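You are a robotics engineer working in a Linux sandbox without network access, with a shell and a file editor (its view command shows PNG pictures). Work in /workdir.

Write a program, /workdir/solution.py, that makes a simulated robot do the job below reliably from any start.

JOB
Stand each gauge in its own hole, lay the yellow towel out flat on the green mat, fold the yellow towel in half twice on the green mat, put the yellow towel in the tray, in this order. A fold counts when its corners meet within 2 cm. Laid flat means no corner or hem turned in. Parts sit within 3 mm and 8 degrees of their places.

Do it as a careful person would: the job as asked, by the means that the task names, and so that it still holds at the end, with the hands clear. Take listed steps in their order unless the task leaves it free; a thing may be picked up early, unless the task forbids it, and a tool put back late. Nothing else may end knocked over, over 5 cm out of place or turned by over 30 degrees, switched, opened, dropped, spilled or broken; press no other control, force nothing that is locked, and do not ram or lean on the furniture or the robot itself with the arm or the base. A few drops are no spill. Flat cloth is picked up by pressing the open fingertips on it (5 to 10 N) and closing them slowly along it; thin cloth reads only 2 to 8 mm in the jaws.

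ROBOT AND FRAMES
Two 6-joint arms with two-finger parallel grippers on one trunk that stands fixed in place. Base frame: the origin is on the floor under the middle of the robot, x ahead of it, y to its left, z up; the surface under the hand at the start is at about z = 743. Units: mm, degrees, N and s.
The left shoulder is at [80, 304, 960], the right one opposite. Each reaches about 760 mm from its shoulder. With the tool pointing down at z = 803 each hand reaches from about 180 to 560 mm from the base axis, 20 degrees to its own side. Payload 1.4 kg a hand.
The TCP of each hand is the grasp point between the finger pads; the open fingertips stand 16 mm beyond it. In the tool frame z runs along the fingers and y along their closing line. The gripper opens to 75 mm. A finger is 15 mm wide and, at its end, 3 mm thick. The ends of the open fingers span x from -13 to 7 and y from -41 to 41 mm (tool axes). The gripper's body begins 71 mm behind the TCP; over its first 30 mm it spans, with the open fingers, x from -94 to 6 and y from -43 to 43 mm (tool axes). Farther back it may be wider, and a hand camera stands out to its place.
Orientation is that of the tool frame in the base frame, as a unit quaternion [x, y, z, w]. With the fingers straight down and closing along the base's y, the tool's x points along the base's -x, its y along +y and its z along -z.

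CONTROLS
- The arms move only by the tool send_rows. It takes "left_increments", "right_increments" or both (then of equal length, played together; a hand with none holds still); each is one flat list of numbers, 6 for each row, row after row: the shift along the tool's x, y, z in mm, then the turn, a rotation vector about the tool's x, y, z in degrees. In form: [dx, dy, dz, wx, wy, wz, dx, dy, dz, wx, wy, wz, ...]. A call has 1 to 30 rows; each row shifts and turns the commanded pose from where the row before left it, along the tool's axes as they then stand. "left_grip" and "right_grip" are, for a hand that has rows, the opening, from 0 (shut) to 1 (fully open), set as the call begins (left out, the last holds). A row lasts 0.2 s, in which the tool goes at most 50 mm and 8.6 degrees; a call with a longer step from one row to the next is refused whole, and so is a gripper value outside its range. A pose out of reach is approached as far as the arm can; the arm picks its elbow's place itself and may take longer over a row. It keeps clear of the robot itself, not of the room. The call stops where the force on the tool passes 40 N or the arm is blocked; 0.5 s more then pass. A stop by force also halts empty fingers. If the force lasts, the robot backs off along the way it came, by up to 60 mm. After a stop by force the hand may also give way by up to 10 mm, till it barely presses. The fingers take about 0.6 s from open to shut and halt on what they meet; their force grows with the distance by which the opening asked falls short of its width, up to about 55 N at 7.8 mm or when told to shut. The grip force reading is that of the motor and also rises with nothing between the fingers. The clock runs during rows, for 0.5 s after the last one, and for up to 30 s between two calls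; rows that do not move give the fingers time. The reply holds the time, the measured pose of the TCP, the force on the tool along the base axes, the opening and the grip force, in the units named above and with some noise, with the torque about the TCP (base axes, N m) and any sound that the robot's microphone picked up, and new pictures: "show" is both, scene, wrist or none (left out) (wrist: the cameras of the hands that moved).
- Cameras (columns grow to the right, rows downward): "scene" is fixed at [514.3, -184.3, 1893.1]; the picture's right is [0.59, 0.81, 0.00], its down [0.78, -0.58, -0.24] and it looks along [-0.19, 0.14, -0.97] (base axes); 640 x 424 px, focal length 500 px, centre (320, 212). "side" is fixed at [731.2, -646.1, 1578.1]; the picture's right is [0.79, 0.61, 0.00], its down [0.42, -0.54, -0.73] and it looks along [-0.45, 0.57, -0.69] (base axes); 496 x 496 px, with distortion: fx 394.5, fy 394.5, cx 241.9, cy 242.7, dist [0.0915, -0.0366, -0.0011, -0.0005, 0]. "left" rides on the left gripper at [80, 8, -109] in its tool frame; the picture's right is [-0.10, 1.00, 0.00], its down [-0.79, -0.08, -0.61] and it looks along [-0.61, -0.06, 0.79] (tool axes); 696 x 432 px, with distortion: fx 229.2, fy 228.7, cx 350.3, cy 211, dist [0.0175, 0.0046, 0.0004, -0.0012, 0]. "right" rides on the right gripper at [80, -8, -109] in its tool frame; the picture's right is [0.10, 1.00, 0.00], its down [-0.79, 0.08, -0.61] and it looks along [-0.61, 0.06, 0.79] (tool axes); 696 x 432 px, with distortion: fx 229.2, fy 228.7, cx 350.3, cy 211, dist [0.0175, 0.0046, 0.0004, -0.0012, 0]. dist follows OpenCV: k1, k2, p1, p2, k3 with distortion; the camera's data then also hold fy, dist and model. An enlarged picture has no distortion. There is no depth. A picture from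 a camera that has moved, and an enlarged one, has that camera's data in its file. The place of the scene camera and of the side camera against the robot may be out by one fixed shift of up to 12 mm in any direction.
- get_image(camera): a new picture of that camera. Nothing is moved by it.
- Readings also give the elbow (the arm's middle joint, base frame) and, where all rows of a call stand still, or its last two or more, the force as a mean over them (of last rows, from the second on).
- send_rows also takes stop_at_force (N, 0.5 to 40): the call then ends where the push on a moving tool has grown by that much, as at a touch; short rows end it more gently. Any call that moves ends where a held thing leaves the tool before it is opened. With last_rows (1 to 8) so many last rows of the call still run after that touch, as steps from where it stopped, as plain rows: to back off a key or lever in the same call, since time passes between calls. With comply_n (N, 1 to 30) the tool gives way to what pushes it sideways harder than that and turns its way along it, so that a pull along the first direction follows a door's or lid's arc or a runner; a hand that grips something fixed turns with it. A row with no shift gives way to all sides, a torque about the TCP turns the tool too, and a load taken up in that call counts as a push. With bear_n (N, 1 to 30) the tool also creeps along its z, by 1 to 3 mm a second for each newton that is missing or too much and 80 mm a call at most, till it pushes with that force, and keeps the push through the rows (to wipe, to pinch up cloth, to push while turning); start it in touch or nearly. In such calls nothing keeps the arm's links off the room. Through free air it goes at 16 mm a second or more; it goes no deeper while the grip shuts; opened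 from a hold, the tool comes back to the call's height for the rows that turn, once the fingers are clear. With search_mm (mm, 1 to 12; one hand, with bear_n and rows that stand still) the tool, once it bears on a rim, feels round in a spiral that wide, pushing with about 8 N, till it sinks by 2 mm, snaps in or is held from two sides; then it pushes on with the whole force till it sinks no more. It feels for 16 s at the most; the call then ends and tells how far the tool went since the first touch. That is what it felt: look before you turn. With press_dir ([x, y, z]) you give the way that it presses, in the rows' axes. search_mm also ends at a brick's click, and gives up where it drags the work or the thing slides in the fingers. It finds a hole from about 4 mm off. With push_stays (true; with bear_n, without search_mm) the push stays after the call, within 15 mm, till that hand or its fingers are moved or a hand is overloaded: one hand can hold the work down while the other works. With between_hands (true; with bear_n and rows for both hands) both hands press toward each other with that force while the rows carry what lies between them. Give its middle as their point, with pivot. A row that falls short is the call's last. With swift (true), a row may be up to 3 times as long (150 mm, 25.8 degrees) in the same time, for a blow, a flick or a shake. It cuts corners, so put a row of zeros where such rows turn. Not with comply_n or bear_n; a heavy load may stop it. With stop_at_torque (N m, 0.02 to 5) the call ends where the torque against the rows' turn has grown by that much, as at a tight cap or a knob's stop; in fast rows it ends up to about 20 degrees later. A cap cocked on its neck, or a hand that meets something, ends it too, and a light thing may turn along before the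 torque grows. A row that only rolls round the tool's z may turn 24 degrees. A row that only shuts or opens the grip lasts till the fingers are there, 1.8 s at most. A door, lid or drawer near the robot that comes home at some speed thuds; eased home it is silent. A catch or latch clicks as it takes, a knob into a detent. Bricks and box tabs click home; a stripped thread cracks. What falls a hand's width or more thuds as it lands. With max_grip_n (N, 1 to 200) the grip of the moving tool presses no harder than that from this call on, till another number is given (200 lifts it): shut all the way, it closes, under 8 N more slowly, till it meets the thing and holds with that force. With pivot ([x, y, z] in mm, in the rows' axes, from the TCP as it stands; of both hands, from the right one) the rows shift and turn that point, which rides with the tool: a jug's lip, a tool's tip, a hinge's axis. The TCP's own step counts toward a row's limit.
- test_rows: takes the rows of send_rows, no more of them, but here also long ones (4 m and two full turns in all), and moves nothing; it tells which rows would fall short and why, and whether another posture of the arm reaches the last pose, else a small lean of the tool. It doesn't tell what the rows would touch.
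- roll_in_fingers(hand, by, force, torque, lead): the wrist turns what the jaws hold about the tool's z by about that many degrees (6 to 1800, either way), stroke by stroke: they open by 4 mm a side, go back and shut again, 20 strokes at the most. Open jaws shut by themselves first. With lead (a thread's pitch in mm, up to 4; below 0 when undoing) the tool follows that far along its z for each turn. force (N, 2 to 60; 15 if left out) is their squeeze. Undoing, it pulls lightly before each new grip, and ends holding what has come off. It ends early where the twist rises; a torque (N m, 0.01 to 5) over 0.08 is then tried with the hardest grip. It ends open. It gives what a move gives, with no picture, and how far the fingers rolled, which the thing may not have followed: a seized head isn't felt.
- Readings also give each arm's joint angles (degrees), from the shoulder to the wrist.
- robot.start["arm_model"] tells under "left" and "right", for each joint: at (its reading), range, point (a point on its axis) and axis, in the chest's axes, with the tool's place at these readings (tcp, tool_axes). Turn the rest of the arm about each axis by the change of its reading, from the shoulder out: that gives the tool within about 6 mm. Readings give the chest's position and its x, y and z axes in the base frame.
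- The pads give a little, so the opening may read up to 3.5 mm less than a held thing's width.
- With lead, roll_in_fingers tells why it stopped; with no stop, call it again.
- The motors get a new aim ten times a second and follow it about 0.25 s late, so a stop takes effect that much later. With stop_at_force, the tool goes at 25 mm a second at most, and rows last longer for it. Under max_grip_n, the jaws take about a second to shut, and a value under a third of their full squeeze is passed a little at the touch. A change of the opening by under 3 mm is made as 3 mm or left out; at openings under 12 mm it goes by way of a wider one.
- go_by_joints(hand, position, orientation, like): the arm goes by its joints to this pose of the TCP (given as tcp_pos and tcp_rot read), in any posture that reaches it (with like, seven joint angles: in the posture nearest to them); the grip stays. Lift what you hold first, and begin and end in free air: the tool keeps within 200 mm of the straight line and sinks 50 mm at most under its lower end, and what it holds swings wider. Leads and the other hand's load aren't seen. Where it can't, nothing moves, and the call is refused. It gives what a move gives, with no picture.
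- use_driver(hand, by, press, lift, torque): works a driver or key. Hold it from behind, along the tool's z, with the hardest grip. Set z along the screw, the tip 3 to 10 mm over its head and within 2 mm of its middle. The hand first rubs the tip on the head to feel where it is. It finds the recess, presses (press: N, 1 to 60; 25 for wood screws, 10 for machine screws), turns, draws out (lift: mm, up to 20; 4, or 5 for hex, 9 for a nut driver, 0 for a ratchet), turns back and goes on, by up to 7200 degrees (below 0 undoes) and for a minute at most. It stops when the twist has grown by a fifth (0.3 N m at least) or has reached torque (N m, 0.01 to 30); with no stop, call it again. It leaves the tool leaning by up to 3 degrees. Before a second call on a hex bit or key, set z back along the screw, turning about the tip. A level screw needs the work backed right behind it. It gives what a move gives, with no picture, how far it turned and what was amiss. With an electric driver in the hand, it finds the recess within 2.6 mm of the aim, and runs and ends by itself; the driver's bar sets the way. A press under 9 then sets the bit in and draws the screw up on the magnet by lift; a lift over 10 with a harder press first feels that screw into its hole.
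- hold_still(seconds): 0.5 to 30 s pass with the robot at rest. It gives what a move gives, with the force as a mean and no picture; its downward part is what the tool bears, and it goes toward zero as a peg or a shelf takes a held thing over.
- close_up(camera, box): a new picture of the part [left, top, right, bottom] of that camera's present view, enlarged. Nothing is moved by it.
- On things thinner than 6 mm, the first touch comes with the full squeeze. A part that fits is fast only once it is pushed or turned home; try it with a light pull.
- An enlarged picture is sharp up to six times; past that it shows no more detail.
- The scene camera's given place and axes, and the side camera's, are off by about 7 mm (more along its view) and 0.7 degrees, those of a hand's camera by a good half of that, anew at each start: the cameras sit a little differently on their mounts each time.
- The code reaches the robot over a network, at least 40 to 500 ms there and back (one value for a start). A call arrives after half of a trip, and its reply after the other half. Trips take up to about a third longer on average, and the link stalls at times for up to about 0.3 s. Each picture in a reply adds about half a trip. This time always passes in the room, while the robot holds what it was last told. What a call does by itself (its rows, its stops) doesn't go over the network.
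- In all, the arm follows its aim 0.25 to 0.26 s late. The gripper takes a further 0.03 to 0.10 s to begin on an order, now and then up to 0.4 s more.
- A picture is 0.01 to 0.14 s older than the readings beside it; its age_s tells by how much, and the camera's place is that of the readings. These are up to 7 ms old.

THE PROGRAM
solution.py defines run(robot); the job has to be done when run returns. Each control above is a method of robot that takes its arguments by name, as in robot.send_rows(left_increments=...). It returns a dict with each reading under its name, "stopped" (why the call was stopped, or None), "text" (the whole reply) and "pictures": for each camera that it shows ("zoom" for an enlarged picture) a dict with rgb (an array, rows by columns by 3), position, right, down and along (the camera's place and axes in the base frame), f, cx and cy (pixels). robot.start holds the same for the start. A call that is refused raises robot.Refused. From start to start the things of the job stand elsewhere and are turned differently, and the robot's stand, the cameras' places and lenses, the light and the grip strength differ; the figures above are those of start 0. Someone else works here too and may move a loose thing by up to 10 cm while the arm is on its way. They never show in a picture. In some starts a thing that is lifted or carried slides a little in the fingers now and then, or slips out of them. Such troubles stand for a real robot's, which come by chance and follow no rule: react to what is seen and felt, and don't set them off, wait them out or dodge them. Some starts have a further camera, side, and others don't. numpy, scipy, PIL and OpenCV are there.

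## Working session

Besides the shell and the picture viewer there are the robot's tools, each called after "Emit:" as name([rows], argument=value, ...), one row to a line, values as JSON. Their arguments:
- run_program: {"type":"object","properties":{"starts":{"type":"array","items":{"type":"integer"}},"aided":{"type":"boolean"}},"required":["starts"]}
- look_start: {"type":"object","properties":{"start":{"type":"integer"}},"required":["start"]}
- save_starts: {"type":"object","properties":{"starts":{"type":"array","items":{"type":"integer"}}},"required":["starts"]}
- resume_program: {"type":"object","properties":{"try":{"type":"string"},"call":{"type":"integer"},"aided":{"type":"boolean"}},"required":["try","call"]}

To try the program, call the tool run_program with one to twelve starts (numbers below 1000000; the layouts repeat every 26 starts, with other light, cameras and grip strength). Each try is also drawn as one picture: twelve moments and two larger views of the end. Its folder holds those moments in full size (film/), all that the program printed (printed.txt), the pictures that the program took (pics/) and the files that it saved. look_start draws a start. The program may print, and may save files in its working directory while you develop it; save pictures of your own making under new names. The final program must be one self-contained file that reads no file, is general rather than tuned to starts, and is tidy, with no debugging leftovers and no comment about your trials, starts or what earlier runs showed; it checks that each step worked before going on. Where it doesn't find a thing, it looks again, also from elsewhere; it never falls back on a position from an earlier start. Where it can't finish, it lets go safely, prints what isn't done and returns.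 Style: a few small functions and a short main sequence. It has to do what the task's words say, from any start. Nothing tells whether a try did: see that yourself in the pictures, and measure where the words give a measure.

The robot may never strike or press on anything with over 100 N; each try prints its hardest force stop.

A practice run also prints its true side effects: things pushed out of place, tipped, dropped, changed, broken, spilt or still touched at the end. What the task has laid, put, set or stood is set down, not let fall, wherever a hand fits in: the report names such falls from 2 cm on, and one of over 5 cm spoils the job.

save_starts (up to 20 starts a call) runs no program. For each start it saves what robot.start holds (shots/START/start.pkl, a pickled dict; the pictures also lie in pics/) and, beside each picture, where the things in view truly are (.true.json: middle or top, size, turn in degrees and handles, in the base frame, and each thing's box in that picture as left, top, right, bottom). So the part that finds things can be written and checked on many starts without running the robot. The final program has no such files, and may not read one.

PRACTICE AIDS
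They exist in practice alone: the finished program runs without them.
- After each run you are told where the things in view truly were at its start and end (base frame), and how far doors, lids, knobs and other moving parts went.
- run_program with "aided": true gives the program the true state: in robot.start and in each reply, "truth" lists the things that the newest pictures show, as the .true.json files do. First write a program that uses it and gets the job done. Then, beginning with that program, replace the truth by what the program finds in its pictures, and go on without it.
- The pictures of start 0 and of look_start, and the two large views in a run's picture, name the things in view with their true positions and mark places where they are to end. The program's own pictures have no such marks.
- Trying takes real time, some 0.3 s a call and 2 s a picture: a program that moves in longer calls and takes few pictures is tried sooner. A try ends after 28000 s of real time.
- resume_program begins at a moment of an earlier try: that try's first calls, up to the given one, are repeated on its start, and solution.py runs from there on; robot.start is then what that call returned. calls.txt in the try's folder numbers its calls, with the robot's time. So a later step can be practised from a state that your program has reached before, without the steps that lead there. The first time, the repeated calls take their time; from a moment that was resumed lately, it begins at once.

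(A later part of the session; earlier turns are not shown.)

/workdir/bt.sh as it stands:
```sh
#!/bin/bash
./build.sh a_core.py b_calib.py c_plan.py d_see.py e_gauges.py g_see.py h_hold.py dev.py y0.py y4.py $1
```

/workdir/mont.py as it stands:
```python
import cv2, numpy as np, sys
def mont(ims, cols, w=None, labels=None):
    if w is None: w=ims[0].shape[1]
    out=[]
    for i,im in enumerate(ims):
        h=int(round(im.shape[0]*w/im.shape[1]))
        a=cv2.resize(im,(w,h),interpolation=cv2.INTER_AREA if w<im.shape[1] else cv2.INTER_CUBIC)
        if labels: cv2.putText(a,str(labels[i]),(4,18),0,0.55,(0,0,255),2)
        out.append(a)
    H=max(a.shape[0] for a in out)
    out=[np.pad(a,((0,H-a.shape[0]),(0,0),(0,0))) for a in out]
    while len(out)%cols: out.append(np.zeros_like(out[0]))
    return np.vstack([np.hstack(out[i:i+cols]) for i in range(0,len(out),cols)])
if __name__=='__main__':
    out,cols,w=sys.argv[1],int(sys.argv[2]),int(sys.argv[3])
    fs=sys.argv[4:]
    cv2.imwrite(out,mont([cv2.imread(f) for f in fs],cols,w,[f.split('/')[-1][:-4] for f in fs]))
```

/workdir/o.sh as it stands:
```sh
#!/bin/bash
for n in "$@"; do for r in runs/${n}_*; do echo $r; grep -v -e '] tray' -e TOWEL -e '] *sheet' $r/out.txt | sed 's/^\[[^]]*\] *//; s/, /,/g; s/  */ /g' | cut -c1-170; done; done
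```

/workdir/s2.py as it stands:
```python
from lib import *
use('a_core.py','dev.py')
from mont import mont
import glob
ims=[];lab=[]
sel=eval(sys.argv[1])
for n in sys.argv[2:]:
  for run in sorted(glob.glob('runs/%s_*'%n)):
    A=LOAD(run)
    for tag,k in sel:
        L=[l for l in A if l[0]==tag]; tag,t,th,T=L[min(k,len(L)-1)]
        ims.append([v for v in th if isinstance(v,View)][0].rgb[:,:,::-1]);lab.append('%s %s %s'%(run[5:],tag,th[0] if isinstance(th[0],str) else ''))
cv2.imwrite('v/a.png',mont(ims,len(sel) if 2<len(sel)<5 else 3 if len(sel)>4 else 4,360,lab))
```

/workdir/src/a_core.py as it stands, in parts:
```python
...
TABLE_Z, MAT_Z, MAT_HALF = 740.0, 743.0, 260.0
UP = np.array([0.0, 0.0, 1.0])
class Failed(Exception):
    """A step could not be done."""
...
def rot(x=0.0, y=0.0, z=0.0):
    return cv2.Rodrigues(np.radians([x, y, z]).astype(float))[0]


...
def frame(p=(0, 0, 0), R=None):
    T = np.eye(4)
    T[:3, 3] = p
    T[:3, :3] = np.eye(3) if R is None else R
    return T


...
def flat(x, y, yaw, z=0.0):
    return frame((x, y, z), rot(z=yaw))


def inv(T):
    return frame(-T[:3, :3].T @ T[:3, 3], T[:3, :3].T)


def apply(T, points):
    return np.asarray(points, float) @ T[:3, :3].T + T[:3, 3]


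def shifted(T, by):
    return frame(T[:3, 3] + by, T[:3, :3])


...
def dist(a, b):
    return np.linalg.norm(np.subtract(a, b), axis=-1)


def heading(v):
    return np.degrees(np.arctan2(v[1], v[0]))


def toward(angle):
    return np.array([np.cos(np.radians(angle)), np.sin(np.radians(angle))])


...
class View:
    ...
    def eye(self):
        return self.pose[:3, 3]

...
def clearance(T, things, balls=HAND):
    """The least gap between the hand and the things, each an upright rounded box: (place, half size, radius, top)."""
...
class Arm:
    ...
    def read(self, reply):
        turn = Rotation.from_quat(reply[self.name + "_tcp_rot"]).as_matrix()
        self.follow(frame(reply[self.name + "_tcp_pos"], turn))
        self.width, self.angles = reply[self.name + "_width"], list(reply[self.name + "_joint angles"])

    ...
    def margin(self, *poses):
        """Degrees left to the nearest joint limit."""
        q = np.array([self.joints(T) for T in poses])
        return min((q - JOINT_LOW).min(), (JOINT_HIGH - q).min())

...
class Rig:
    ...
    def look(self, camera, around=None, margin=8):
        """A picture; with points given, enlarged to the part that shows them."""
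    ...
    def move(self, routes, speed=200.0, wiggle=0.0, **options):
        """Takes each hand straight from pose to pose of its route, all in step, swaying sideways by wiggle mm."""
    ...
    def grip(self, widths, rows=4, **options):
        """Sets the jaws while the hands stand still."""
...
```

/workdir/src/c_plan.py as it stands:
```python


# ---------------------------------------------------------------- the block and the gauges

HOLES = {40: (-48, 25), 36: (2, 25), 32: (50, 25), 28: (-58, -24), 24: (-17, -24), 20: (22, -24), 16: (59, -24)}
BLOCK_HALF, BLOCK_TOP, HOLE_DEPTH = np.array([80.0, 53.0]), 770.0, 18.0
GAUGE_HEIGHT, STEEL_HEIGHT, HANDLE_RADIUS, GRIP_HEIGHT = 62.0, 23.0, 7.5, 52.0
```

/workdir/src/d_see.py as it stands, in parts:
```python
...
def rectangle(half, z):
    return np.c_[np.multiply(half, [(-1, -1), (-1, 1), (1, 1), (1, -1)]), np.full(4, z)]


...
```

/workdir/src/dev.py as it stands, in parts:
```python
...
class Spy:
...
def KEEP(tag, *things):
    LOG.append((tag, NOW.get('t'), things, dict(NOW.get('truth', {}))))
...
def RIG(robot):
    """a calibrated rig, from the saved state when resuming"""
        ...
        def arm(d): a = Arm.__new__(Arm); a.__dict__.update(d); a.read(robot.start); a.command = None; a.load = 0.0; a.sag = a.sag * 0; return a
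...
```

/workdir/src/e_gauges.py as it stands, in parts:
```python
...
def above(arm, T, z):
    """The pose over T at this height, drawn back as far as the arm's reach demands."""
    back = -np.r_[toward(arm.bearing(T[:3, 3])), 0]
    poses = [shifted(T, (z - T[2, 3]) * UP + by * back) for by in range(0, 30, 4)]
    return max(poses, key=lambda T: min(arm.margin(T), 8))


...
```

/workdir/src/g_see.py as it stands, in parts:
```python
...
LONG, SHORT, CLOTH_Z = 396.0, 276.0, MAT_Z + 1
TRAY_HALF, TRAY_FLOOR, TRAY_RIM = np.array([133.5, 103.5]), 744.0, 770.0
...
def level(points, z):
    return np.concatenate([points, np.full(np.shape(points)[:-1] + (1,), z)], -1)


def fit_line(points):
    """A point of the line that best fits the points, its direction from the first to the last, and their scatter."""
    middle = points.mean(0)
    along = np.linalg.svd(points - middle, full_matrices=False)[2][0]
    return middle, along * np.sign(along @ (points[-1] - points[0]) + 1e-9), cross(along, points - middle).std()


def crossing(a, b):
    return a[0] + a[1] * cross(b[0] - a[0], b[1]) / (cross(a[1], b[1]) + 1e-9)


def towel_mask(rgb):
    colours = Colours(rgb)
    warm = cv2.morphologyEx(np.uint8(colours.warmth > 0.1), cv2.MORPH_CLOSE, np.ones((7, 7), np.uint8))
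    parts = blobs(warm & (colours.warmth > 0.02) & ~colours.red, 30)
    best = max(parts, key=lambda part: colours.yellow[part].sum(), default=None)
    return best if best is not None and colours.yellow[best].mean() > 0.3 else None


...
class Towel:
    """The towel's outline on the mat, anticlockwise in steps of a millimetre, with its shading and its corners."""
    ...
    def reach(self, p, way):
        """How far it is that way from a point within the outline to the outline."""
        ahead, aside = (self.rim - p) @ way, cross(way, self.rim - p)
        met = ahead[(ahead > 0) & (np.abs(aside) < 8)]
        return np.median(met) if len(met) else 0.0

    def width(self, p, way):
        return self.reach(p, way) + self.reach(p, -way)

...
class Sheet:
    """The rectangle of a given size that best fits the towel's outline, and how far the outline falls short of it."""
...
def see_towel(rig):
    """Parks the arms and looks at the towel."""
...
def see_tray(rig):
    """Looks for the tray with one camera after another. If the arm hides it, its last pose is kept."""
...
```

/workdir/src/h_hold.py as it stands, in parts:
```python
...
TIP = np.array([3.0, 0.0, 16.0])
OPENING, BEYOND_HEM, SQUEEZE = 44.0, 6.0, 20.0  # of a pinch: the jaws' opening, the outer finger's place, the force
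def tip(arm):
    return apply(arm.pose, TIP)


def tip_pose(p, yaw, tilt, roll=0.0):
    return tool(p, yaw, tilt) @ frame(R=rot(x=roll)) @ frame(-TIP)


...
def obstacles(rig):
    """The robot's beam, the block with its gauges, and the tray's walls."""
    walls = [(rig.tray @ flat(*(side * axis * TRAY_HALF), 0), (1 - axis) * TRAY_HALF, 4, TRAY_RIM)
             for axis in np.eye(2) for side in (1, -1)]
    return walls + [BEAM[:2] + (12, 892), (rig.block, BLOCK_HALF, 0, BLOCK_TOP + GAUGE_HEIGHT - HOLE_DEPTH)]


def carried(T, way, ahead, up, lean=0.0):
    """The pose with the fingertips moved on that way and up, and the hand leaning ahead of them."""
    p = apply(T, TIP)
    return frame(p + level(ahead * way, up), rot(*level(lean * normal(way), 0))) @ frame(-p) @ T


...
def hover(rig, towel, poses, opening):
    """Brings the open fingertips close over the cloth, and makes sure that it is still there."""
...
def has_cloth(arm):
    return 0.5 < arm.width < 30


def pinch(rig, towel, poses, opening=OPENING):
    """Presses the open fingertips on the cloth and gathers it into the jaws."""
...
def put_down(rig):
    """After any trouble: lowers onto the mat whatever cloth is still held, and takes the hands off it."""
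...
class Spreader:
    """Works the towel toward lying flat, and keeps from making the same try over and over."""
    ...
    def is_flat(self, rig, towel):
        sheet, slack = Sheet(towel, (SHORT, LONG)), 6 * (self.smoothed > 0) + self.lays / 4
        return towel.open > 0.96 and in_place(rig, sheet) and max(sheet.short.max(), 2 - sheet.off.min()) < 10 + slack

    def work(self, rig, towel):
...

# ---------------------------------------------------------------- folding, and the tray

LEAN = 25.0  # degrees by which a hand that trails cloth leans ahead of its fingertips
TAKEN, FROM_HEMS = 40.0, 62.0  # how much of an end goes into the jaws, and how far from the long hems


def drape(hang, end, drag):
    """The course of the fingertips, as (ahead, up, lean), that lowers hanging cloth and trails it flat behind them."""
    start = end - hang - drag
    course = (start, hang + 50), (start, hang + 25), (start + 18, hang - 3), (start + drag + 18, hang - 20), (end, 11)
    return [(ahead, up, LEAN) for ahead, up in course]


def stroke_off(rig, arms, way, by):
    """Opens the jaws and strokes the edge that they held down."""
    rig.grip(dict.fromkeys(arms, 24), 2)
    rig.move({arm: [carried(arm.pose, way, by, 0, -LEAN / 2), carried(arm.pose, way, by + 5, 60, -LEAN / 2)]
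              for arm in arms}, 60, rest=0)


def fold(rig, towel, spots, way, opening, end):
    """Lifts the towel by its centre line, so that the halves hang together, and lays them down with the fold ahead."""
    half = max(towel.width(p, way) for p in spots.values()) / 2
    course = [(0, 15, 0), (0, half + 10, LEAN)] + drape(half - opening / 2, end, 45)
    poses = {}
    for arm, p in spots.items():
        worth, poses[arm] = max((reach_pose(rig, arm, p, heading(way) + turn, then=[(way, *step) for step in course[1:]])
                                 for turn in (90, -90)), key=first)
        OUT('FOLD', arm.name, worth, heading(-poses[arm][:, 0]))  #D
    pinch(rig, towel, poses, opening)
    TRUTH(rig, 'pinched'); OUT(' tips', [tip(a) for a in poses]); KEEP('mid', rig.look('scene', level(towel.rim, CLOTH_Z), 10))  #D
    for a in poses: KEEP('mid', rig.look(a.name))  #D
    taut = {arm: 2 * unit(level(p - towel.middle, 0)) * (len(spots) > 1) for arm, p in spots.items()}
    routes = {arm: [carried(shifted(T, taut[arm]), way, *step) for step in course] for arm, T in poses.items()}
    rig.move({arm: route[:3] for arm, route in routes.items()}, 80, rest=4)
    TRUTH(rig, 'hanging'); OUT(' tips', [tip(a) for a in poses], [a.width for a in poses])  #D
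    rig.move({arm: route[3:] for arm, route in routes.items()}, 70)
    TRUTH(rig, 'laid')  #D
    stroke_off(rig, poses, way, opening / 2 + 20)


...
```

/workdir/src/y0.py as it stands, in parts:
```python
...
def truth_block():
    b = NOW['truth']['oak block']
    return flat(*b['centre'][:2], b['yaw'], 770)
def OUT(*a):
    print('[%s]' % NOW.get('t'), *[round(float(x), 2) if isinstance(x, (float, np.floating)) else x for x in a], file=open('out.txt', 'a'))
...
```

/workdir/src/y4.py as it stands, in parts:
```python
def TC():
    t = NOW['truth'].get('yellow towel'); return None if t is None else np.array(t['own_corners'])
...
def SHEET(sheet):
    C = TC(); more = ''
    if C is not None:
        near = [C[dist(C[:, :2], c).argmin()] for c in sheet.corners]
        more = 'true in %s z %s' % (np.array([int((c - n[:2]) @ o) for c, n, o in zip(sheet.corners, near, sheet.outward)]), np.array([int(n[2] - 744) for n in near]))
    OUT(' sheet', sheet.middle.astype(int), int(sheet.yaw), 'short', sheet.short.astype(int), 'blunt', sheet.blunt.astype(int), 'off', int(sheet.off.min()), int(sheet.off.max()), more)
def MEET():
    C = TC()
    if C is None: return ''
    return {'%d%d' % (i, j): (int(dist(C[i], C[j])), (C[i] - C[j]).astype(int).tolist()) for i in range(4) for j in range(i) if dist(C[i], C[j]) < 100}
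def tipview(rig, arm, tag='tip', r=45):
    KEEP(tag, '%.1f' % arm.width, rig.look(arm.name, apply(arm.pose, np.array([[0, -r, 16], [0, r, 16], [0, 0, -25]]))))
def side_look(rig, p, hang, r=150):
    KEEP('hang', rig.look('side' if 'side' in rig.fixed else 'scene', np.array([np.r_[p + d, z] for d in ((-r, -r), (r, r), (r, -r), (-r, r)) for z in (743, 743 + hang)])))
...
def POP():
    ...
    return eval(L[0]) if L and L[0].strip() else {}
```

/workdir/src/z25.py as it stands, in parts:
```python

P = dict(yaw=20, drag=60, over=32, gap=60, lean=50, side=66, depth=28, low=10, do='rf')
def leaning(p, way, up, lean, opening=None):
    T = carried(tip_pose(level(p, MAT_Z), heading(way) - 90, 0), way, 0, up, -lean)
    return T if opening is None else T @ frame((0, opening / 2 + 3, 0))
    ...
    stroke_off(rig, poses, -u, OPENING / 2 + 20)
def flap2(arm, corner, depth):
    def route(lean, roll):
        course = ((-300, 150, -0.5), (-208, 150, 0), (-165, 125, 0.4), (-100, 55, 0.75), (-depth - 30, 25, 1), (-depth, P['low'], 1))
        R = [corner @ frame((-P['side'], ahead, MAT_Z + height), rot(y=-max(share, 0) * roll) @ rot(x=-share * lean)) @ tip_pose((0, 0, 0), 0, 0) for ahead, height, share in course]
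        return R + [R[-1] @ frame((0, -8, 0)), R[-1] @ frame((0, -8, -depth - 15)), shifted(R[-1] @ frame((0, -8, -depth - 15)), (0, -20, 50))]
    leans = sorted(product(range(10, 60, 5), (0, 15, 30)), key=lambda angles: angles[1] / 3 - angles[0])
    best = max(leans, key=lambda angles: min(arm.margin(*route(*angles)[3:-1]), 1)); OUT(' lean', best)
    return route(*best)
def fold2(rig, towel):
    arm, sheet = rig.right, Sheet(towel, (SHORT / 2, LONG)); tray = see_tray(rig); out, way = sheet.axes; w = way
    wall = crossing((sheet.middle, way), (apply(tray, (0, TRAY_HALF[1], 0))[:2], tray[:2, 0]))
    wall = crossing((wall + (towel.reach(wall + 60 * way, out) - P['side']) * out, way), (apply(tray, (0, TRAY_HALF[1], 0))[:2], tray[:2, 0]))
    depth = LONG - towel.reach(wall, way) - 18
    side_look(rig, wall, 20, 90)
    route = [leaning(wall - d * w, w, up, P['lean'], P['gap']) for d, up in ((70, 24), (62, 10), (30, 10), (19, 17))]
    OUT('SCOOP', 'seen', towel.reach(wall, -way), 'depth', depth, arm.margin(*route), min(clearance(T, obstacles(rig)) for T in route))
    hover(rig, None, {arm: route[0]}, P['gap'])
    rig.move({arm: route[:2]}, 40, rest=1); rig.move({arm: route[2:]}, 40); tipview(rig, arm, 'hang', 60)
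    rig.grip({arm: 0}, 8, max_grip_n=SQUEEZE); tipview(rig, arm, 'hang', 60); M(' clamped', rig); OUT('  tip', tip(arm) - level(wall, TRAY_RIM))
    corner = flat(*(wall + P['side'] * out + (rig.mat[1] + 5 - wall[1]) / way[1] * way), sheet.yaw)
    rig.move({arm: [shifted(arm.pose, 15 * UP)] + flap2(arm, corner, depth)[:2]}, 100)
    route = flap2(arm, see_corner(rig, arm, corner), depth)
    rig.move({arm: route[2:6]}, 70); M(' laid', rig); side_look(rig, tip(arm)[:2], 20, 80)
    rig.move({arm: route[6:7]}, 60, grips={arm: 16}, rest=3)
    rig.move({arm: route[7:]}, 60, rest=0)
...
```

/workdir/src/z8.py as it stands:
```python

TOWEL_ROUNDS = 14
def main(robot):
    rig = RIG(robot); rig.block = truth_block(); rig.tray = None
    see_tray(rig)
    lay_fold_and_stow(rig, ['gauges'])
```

View /workdir/v/a.png

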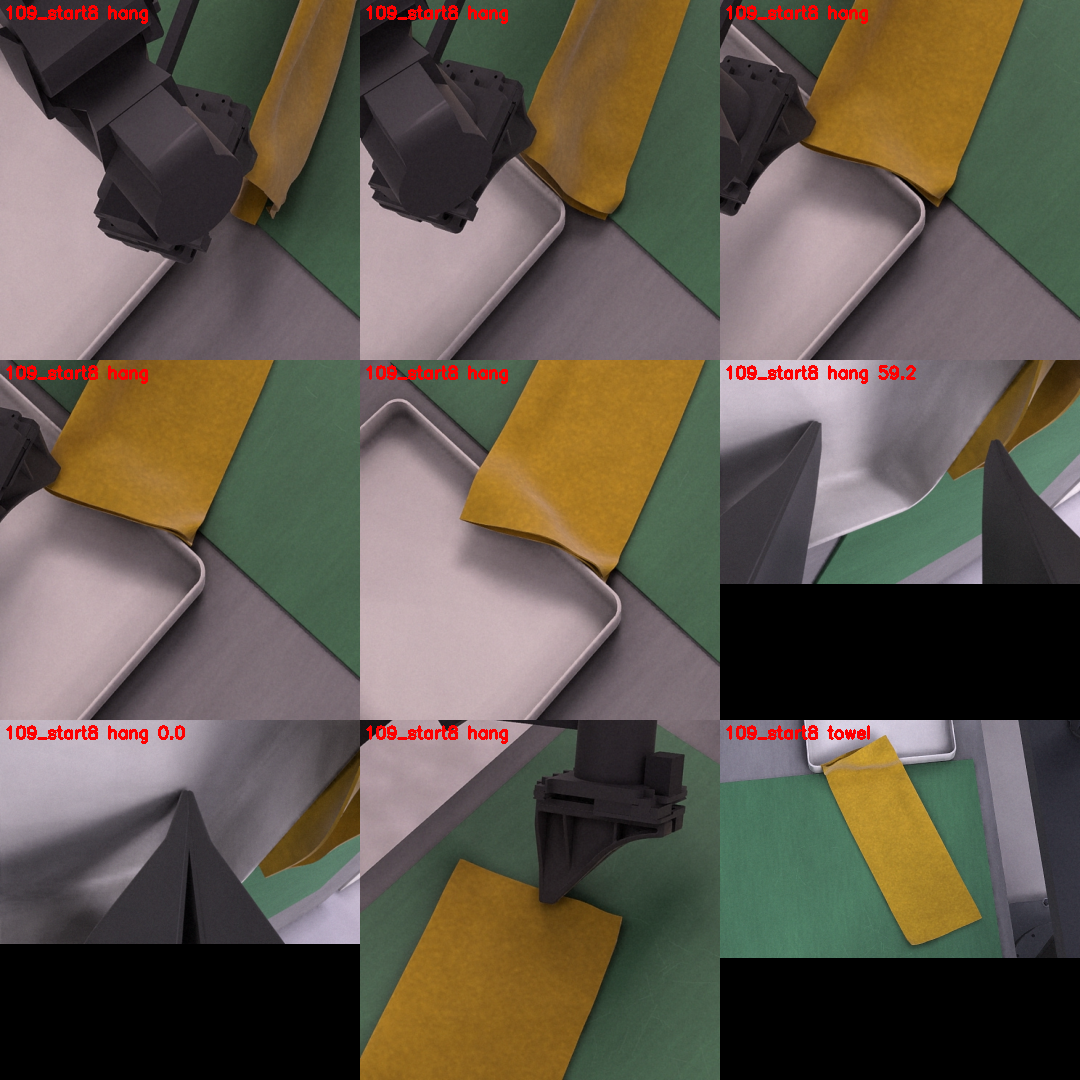

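```bash
cd /workdir; python3 - <<'E'
s=open('src/z25.py').read()
s=s.replace('''def leaning(p, way, up, lean, opening=None):
    T = carried(tip_pose(level(p, MAT_Z), heading(way) - 90, 0), way, 0, up, -lean)''','''def leaning(p, way, up, lean, opening=None, tilt=0):
    T = carried(tip_pose(level(p, MAT_Z), heading(way) - 90, tilt), way, 0, up, -lean)''')
s=s.replace("def flap2(arm, corner, depth):","def flap2(arm, corner, depth, tilt):")
s=s.replace("@ tip_pose((0, 0, 0), 0, 0) for ahead","@ tip_pose((0, 0, 0), 0, tilt) for ahead")
s=s.replace("flap2(arm, corner, depth)[","flap2(arm, corner, depth, tilt)[").replace("corner), depth)","corner), depth, tilt)")
s=s.replace("""    route = [leaning(wall - d * w, w, up, P['lean'], P['gap']) for d, up in ((70, 24), (62, 10), (30, 10), (19, 17))]
""","""    routes = {tilt: [leaning(wall - d * w, w, up, P['lean'], P['gap'], tilt) for d, up in ((70, 24), (62, 10), (30, 10), (19, 17))] for tilt in range(0, 50, 5)}
    tilt = max(routes, key=lambda tilt: min(arm.margin(*routes[tilt]), 6)); route = routes[tilt]; OUT(' tilt', tilt)
    if arm.margin(*route) < 0: raise Failed('reach')
""")
s=s.replace("lean=50, side=66","lean=45, side=66").replace("yaw=20, drag=60, over=32","yaw=17, drag=60, over=35")
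open('src/z25.py','w').write(s)
E
./bt.sh z25.py; echo "dict(do='rf')" > queue.txt
```

```text
(no output)
```

Emit:
resume_program(try="054_start8", call=80, aided=true)

```text
start 8: the program ran to its end; ended at 254 s after 46 calls; force stops 0; side effects: none; picture: runs/110_start8/film.png
truly, at the start (base frame, mm): oak block middle [532.0, 297.0, 755.0], turned -72.0 degrees; sixteen millimetre gauge middle [416.0, 358.0, 771.0], turned -154.0 degrees; twenty millimetre gauge middle [356.0, 326.0, 771.0], turned -8.0 degrees; twenty-four millimetre gauge middle [359.0, 259.0, 771.0], turned -20.0 degrees; twenty-eight millimetre gauge middle [295.0, 363.0, 771.0], turned 137.0 degrees; thirty-two millimetre gauge middle [416.0, 302.0, 771.0], turned 71.0 degrees; thirty-six millimetre gauge middle [380.0, 416.0, 771.0], turned 33.0 degrees; forty millimetre gauge middle [601.0, 451.0, 771.0], turned -25.0 degrees; yellow towel middle [364.0, -148.0, 764.0], its own corners [[345.0, -200.0, 744.0], [413.0, -244.0, 757.0], [444.0, -191.0, 744.0], [337.0, 3.0, 744.0]], 27% lying open; green mat top [505.0, -50.0, 743.0], turned -90.0 degrees; tray top [420.0, -435.0, 744.0], turned -90.0 degrees
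truly, at the end (base frame, mm): oak block middle [532.0, 297.0, 755.0], turned -72.0 degrees; sixteen millimetre gauge middle [416.0, 358.0, 771.0], turned -154.0 degrees; twenty millimetre gauge middle [356.0, 326.0, 771.0], turned -8.0 degrees; twenty-four millimetre gauge middle [359.0, 259.0, 771.0], turned -20.0 degrees; twenty-eight millimetre gauge middle [295.0, 363.0, 771.0], turned 137.0 degrees; thirty-two millimetre gauge middle [416.0, 302.0, 771.0], turned 71.0 degrees; thirty-six millimetre gauge middle [380.0, 416.0, 771.0], turned 33.0 degrees; forty millimetre gauge middle [601.0, 451.0, 771.0], turned -25.0 degrees; yellow towel middle [380.0, -120.0, 747.0], its own corners [[420.0, -16.0, 756.0], [424.0, -21.0, 755.0], [413.0, -14.0, 749.0], [412.0, -16.0, 747.0]], 27% lying open; green mat top [505.0, -50.0, 743.0], turned -90.0 degrees; tray top [420.0, -435.0, 744.0], turned -90.0 degrees; tray middle [420.0, -435.0, 755.0], turned -90.0 degrees
real 212 cpu 3
```

```bash
cd /workdir; ./o.sh 110; python3 s2.py "[('hang',k) for k in (0,1,3)]+[('towel',2)]" 110
```

```text
runs/110_start8
{'do': 'rf'}
NOW {}
pinch left 2.5 [-2. -0.4] [-0.1 -0.7 -2.5] tilt 0
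pinch right 2.5 [-1.3 0.6] [ 1.8 0.8 -1.2] tilt 0
on mat {'10': (4,[2,4,0]),'32': (5,[-3,-1,-4])}
margins [28,17] 364.8
w [2.5,2.5]
NOW {'10': (3,[-3,2,0]),'32': (4,[-1,-2,-4])}
tilt 20
SCOOP seen 36.01 depth 11.9 14.0 2.44
clamped max 377 [[108,-360,25],[102,-357,24],[0,1,12],[0,-1,8]] [400 31] 2.5
tip [-1.3 3.5 12.4]
lean (55,0)
corner [-4.2 17.1] 15.4 [418.5 -9.6]
lean (50,0)
laid max 17 [[7,-5,18],[8,-8,13],[0,0,5],[0,0,3]] [414 -14] 2.5
END max 15 [[7,-1,12],[11,-6,11],[0,1,5],[0,-1,3]] [412 -15] 15.5
```

View /workdir/v/a.png

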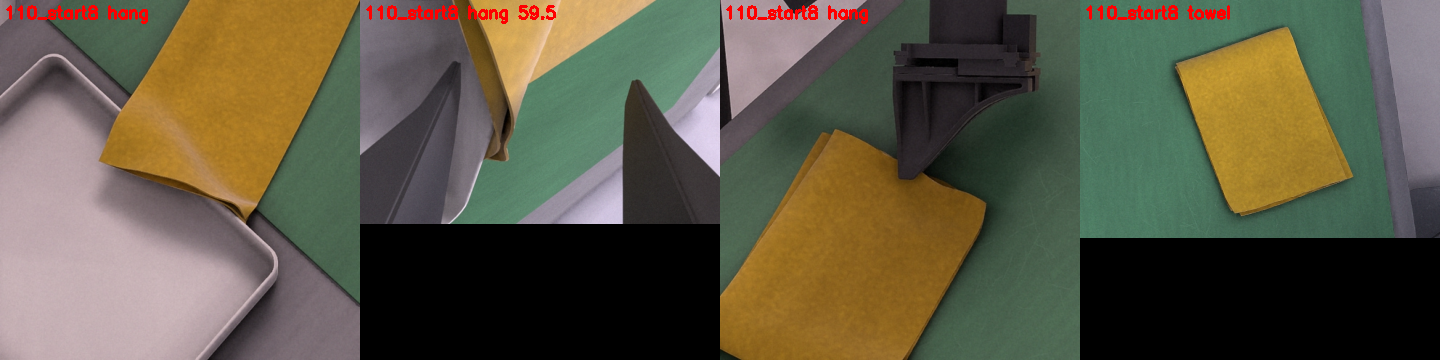

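```bash
cd /workdir; cp src/h_hold.py src/h_hold_ctx12.txt; python3 - <<'E'
s=open('src/h_hold.py').read()
a=s.index("# ---------------------------------------------------------------- folding, and the tray")
open('src/h_hold.py','w').write(s[:a].rstrip()+'\n')
open('src/i_fold.py','w').write('''

# ---------------------------------------------------------------- folding, and the tray

HANG = (SHORT - OPENING) / 2  # how far the doubled towel hangs below the fingertips
ASKEW, OVERHANG = 17.0, 35.0  # of the doubled towel on the tray's rim: its angle, and how far its end stands in
FROM_HEMS = 66.0  # where that end is taken


def placed(place, x, y, up, lean_x=0.0, lean_y=0.0, yaw=0.0, tilt=0.0):
    """The pose with the fingertips at x, y of a place on the mat, and the hand leaning toward its x and its y."""
    return place @ frame((x, y, MAT_Z + up), rot(y=lean_x) @ rot(x=-lean_y)) @ tip_pose((0, 0, 0), yaw, tilt)


def easiest(rig, arm, routes):
    """The key of the first route that the arm takes with ease, clear of the beam and the block; else of the best."""
    def ease(route):
        return min(arm.margin(*route), 6, *(clearance(T, obstacles(rig)[-2:]) / 2 for T in route))

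    best = max(routes, key=lambda key: ease(routes[key]))
    OUT(' easiest', arm.name, best, ease(routes[best]))  #D
    if ease(routes[best]) < -5:
        raise Failed("the towel is out of reach for folding")
    return best


def drape(place, y, drag, lowest):
    """The course of fingertips that lower the hanging towel and trail it flat behind them, to end at this place."""
    start = HANG + drag
    course = (start, HANG + 50), (start, HANG + 25), (start - 18, HANG - 3), (HANG - 18, HANG - 20), (30, 36), (0, 11)
    return [(place, x, y, max(up, lowest), -25) for x, up in course]


def place_on_rim(rig, span):
    """Where the middle between the hands has to be for the doubled towel to end on the tray's rim, with its hems
    outside: so they land on the flat, and are not turned under."""
    yaw = heading(rig.tray[:, 0]) + ASKEW
    x = max(280, rig.mat[0] - MAT_HALF + 25) + span * toward(yaw)[1] + 50 - rig.tray[0, 3]
    wall = apply(rig.tray, (np.clip(x, -40, 75), TRAY_HALF[1], 0))
    return flat(*wall[:2], yaw) @ flat(SHORT / 4 - HANG, span / 2 + 18 - OVERHANG, 0)


def fold_first(rig, towel):
    """Lifts the towel by the ends of its centre line, so that its halves hang together, and lays them on the mat.
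    Then it rests their right end on the tray's rim, where a finger can get under both."""
    sheet = Sheet(towel, (SHORT, LONG))
    see_tray(rig)
    ends = {arm: arm.side * (towel.reach(sheet.middle, arm.side * sheet.axes[1]) - 18) for arm in rig.arms}
    span, centre = ends[rig.left] - ends[rig.right], flat(*sheet.middle, sheet.yaw)
    on_mat, on_rim = centre @ flat(345 - sheet.middle[0], 0, 0), place_on_rim(rig, span)
    routes = {}
    for arm, y in ends.items():
        taut = y + 2 * arm.side
        course = [(centre, 0, y, 0), (centre, 0, taut, 15), (centre, 0, taut, SHORT / 2 + 10, -25),
                  *drape(on_mat, taut, 45, 0), (on_mat, 40, taut, HANG + 40, -25),
                  *drape(on_rim, arm.side * (span / 2 + 1), 60, (TRAY_RIM - MAT_Z + 9) * (arm is rig.right))]
        options = {(tilt, yaw): [placed(*step, yaw=yaw, tilt=tilt) for step in course]
                   for tilt in range(0, 60, 5) for yaw in (-90, 90)}
        routes[arm] = options[easiest(rig, arm, options)]
    pinch(rig, towel, {arm: route[0] for arm, route in routes.items()})
    for part in (slice(1, 4), slice(4, 9), slice(9, 11), slice(11, None)):
        rig.move({arm: route[part] for arm, route in routes.items()}, 70, rest=4)
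        if part.start == 4: rig.look('scene'); OUT(' on mat', MEET(), [a.width for a in rig.arms])  #D
    rig.grip(dict.fromkeys(rig.arms, 24), 2)
    rig.move({arm: [carried(arm.pose, -on_rim[:2, 0], *step) for step in ((42, 0, -12), (47, 60, -12))]
              for arm in rig.arms}, 60, rest=0)


def glide(rig, arm, goal):
    """Moves the fingertips to the goal, though they rub on the mat."""
    lag = np.zeros(3)
    for _ in range(3):
        rig.move({arm: [shifted(goal, lag)]}, 40, pressing=True, rest=1)
        left = level((apply(goal, TIP) - tip(arm))[:2], 0)
        if np.linalg.norm(left) < 4:
            break
        lag = lag + left + 0.5 * UP
    OUT('  glide', left, lag, tip(arm)[2] - apply(goal, TIP)[2])  #D


def scoop(rig, towel, edge, course, opening, lean, ahead=0.0):
    """Brings the right hand's lower finger in under a raised edge, along a course of (ahead, up), and shuts the jaws.
    Gives the hand's tilt."""
    arm = rig.right
    options = {tilt: [placed(edge, 0, y, up + tilt / 10, 0, -lean, tilt=tilt) @ frame((0, opening / 2 + 3, 0))
                      for y, up in course] for tilt in range(0, 50, 5)}
    tilt = easiest(rig, arm, options)
    route = options[tilt]
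    hover(rig, towel, {arm: route[0]}, opening)
    rig.move({arm: route[:-1]}, 40, rest=1)
    glide(rig, arm, route[-1])
    tipview(rig, arm, 'hang', 60)  #D
    rig.move({arm: [shifted(route[-1], ahead * edge[:3, 1])]}, 20, pressing=True, grips={arm: 0}, max_grip_n=SQUEEZE, rest=7)
    tipview(rig, arm, 'hang', 60); MARK(' clamped', rig); OUT('  tip', apply(inv(edge), tip(arm)) - (0, 0, MAT_Z))  #D
    if not has_cloth(arm):
        raise Failed("the fingers missed the towel")
    return tilt


def see_corner(rig, guess):
    """The pose of the doubled towel's left corner on its open side, as the right hand's camera sees it."""
    view = rig.look("right", apply(guess, rectangle((70, 100), CLOTH_Z) - (0, 30, 0)))
    mask = towel_mask(view.rgb)
    KEEP('corner', view)  #D
    towel = None if mask is None else Towel("right", view, mask)
    for corner in sorted(towel.corners, key=lambda corner: dist(corner.at, guess[:2, 3])) if towel else ():
        along = fit_line(np.roll(towel.rim, -corner.index, axis=0)[-90:-20])[1]
        at = corner.at + (view.eye[:2] - corner.at) * 6 / (view.eye[2] - CLOTH_Z)
        if dist(at, guess[:2, 3]) < 70 and along @ guess[:2, 1] > 0.94:
            OUT(' corner', at - guess[:2, 3], heading(along) - 90, 'true', TRUE_AT(flat(*at, heading(along) - 90)))  #D
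            return flat(*at, heading(along) - 90)
    raise Failed("the towel's corner was not found")


def flap_route(rig, corner, depth, tilt):
    """The poses that carry the end, held this deep, over to that corner and draw the fingers off it."""
    def route(lean, aside):
        course = (-300, 150, -0.5), (-208, 150, 0), (-165, 125, 0.4), (-100, 55, 0.75), (-depth - 30, 25, 1), (-depth, 10, 1)
        poses = [placed(corner, -FROM_HEMS - P['dx'], y, up, -max(share, 0) * aside, share * lean, tilt=tilt) for y, up, share in course]
        return poses + [poses[-1] @ frame((0, -8, -back)) for back in (0, depth + 20)]

    options = {(lean, aside): route(lean, aside) for lean in range(50, 5, -5) for aside in (0, 15)}
    return options[easiest(rig, rig.right, options)]


def fold_second(rig, towel):
    """Takes the doubled towel's end off the rim, draws it toward the tray, and carries it over onto the other end."""
    arm, tray, sheet = rig.right, see_tray(rig), Sheet(towel, (SHORT / 2, LONG))
    out, way = sheet.axes
    inner = sheet.middle - 100 * way
    wall = crossing((inner + (towel.reach(inner, out) - FROM_HEMS) * out, way), (apply(tray, (0, TRAY_HALF[1], 0))[:2], tray[:2, 0]))
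    length, edge = towel.reach(wall + 20 * way, way) + 20, flat(*wall, sheet.yaw)
    OUT('SCOOP', 'seen', towel.reach(wall + 20 * way, -way) - 20, 'length', length); side_look(rig, wall, 20, 90)  #D
    tilt = scoop(rig, None, edge, ((-70, 22), (-62, 8), (-30, 8), (-19, 15)), 60, 45)
    corner, depth = edge @ flat(FROM_HEMS, min(max(295, rig.mat[1] - wall[1] - 30), length), 0), LONG - length - 18 - P['dy']
    rig.move({arm: [shifted(arm.pose, 15 * UP)] + flap_route(rig, corner, depth, tilt)[:2]}, 100)
    route = flap_route(rig, see_corner(rig, corner), depth, tilt)
    rig.move({arm: route[2:6]}, 70)
    MARK(' laid', rig)  #D
    rig.move({arm: route[6:7]}, 60, grips={arm: 16}, rest=3)
    rig.move({arm: route[7:] + [above(arm, route[-1], MAT_Z + 100)]}, 60, rest=0)


def put_in_tray(rig, towel):
    """Takes the folded towel by its last fold, and draws it over the rim and across the tray."""
    arm, sheet = rig.right, Sheet(towel, (SHORT / 2, LONG / 2))
    middle, way = sheet.middle + P['xoff'] * sheet.axes[0], sheet.axes[1]
    edge = flat(*(middle - towel.reach(middle, -way) * way), sheet.yaw)
    tilt = scoop(rig, towel, edge, ((-12, 6), (-10, 1), (P['depth'], 0.5)), 36, 50, P['ahead'])
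    tray = see_tray(rig)
    x = np.clip(apply(inv(tray), edge[:3, 3])[0], -40, 40)
    course = (235, 46, 45), (110, 40, 40), (60, 30, 25), (18, 13, 0), (22, 15, 0), (14, 45, 0), (14, 90, 0)
    route = [placed(tray, x, short - TRAY_HALF[1], up, 0, -lean, tilt=tilt) for short, up, lean in course]
    OUT(' margin', arm.margin(*route), [int(clearance(T, obstacles(rig))) for T in route])  #D
    rig.move({arm: [placed(edge, 0, 10, 30, 0, -50, tilt=tilt)] + route[:4]}, 60)
    MARK(' in', rig); side_look(rig, tray[:2, 3], 20, 110)  #D
    rig.move({arm: route[4:5]}, 60, grips={arm: 14}, rest=3)
    rig.move({arm: route[5:]}, 60, rest=0)


def is_folded(towel, size):
    """Whether the outline is that of the folded towel, with no layer standing out farther than its corners may."""
    sheet, half = Sheet(towel, size), np.divide(size, 2)
    over = [[towel.width(sheet.middle + side * (half[1 - k] - 22) * sheet.axes[1 - k], sheet.axes[k]) - size[k]
             for side in (-1, 1)] for k in (0, 1)]
    OUT('FOLDED', size, np.array(over).ravel(), int(sheet.yaw)); MARK(' truly', None, sheet.yaw if size[0] < size[1] else sheet.yaw - 90 * np.sign(sheet.yaw))  #D
    return np.abs(over).max() < 40


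def is_in_tray(rig, towel):
    inside = apply(inv(see_tray(rig)), level(towel.rim, 0))[:, :2]
    OUT('END', inside.min(0), inside.max(0))  #D
    return (np.abs(inside) < TRAY_HALF + 5).all() and is_folded(towel, (SHORT / 2, LONG / 2))


def lay_fold_and_stow(rig, done):
    """Does the towel's steps in their order, and goes back to laying it flat when one of them has not held."""
    spreader, steps = Spreader(), (fold_first, fold_second, put_in_tray)
    checks = (lambda towel: spreader.is_flat(rig, towel), lambda towel: is_folded(towel, (SHORT / 2, LONG)),
              lambda towel: is_folded(towel, (SHORT / 2, LONG / 2)), lambda towel: is_in_tray(rig, towel))
    stage = P.get('stage', 0)
    for _ in range(TOWEL_ROUNDS):
        try:
            towel = see_towel(rig)
            if towel.open > 0.9: SHEET(Sheet(towel, (SHORT, LONG)))  #D
            if not checks[stage](towel):
                if stage and P.get('once'): return  #D
                stage, spreader = 0, Spreader(folded=True) if stage else spreader
                done[1:] = []
                spreader.work(rig, towel)
                continue
            done[1 + stage:] = [JOB[1 + stage]]
            OUT('DONE', done[-1])  #D
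            if stage == len(steps):
                return
            steps[stage](rig, towel)
            stage += 1
        except Failed as trouble:
            OUT('TROUBLE', str(trouble)[:80])  #D
            if stage and P.get('once'): return  #D
            put_down(rig)
    raise Failed("the towel would not take its shape")


JOB = ("stand the gauges", "FLAT", "fold 1", "fold 2", "tray")
''')
open('src/y4.py','a').write('''
P = dict(dx=7, dy=6, xoff=8, depth=24, ahead=8)
def TRUE_AT(F):
    C = TC()
    if C is None: return ''
    return apply(inv(F), C[np.argsort(dist(C[:, :2], F[:2, 3]))[:2]])[:, :2].astype(int).tolist()
def MARK(tag, rig, yaw=None):
    if TC() is None: return
    if rig: rig.look('scene')
    C = TC()
    if yaw is not None: P['yaw'] = yaw
    if dist(C[:, None], C).max() > 300: P['m'] = np.argsort(-C[:, 1])[:2]
    if 'm' not in P: P['m'] = np.argsort(C[:, 2])[:2]
    m = C[P['m']].mean(0); D = (C - m * (1, 1, 0) - (0, 0, 744)) @ rot(z=P.get('yaw', 0))
    order = sorted(P['m'], key=lambda k: C[k, 2]); order += sorted(set(range(4)) - set(order), key=lambda k: C[k, 2])
    OUT(tag, 'max', int(dist(C[:, None], C).max()), D[order].astype(int).tolist(), m[:2].astype(int), rig.right.width if rig else '')
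''')
open('src/z8.py','w').write('''
TOWEL_ROUNDS = 14
def main(robot):
    q = POP(); P.update(q); OUT(q)
    rig = RIG(robot); rig.block = truth_block(); rig.tray = None
    see_tray(rig)
    lay_fold_and_stow(rig, ['gauges'])
''')
E
sed -i 's/h_hold.py dev.py/h_hold.py i_fold.py dev.py/' bt.sh; ./bt.sh z8.py; tail -5 runs/110_start8/calls.txt; echo "dict(stage=2,once=1)" > queue.txt; grep -n "def above" -A8 src/*.py | head -30
```

```text
122 248.8 s send_rows
123 254.0 s send_rows
124 254.0 s close_up
125 254.1 s close_up
126 254.2 s get_image
src/e_gauges.py:174:def above(arm, T, z):
src/e_gauges.py-175-    """The pose over T at this height, drawn back as far as the arm's reach demands."""
src/e_gauges.py-176-    back = -np.r_[toward(arm.bearing(T[:3, 3])), 0]
src/e_gauges.py-177-    poses = [shifted(T, (z - T[2, 3]) * UP + by * back) for by in range(0, 30, 4)]
src/e_gauges.py-178-    return max(poses, key=lambda T: min(arm.margin(T), 8))
src/e_gauges.py-179-
src/e_gauges.py-180-
src/e_gauges.py-181-def off_table(T):
src/e_gauges.py-182-    """The pose drawn back along the fingers till their tips are clear of the table."""
```

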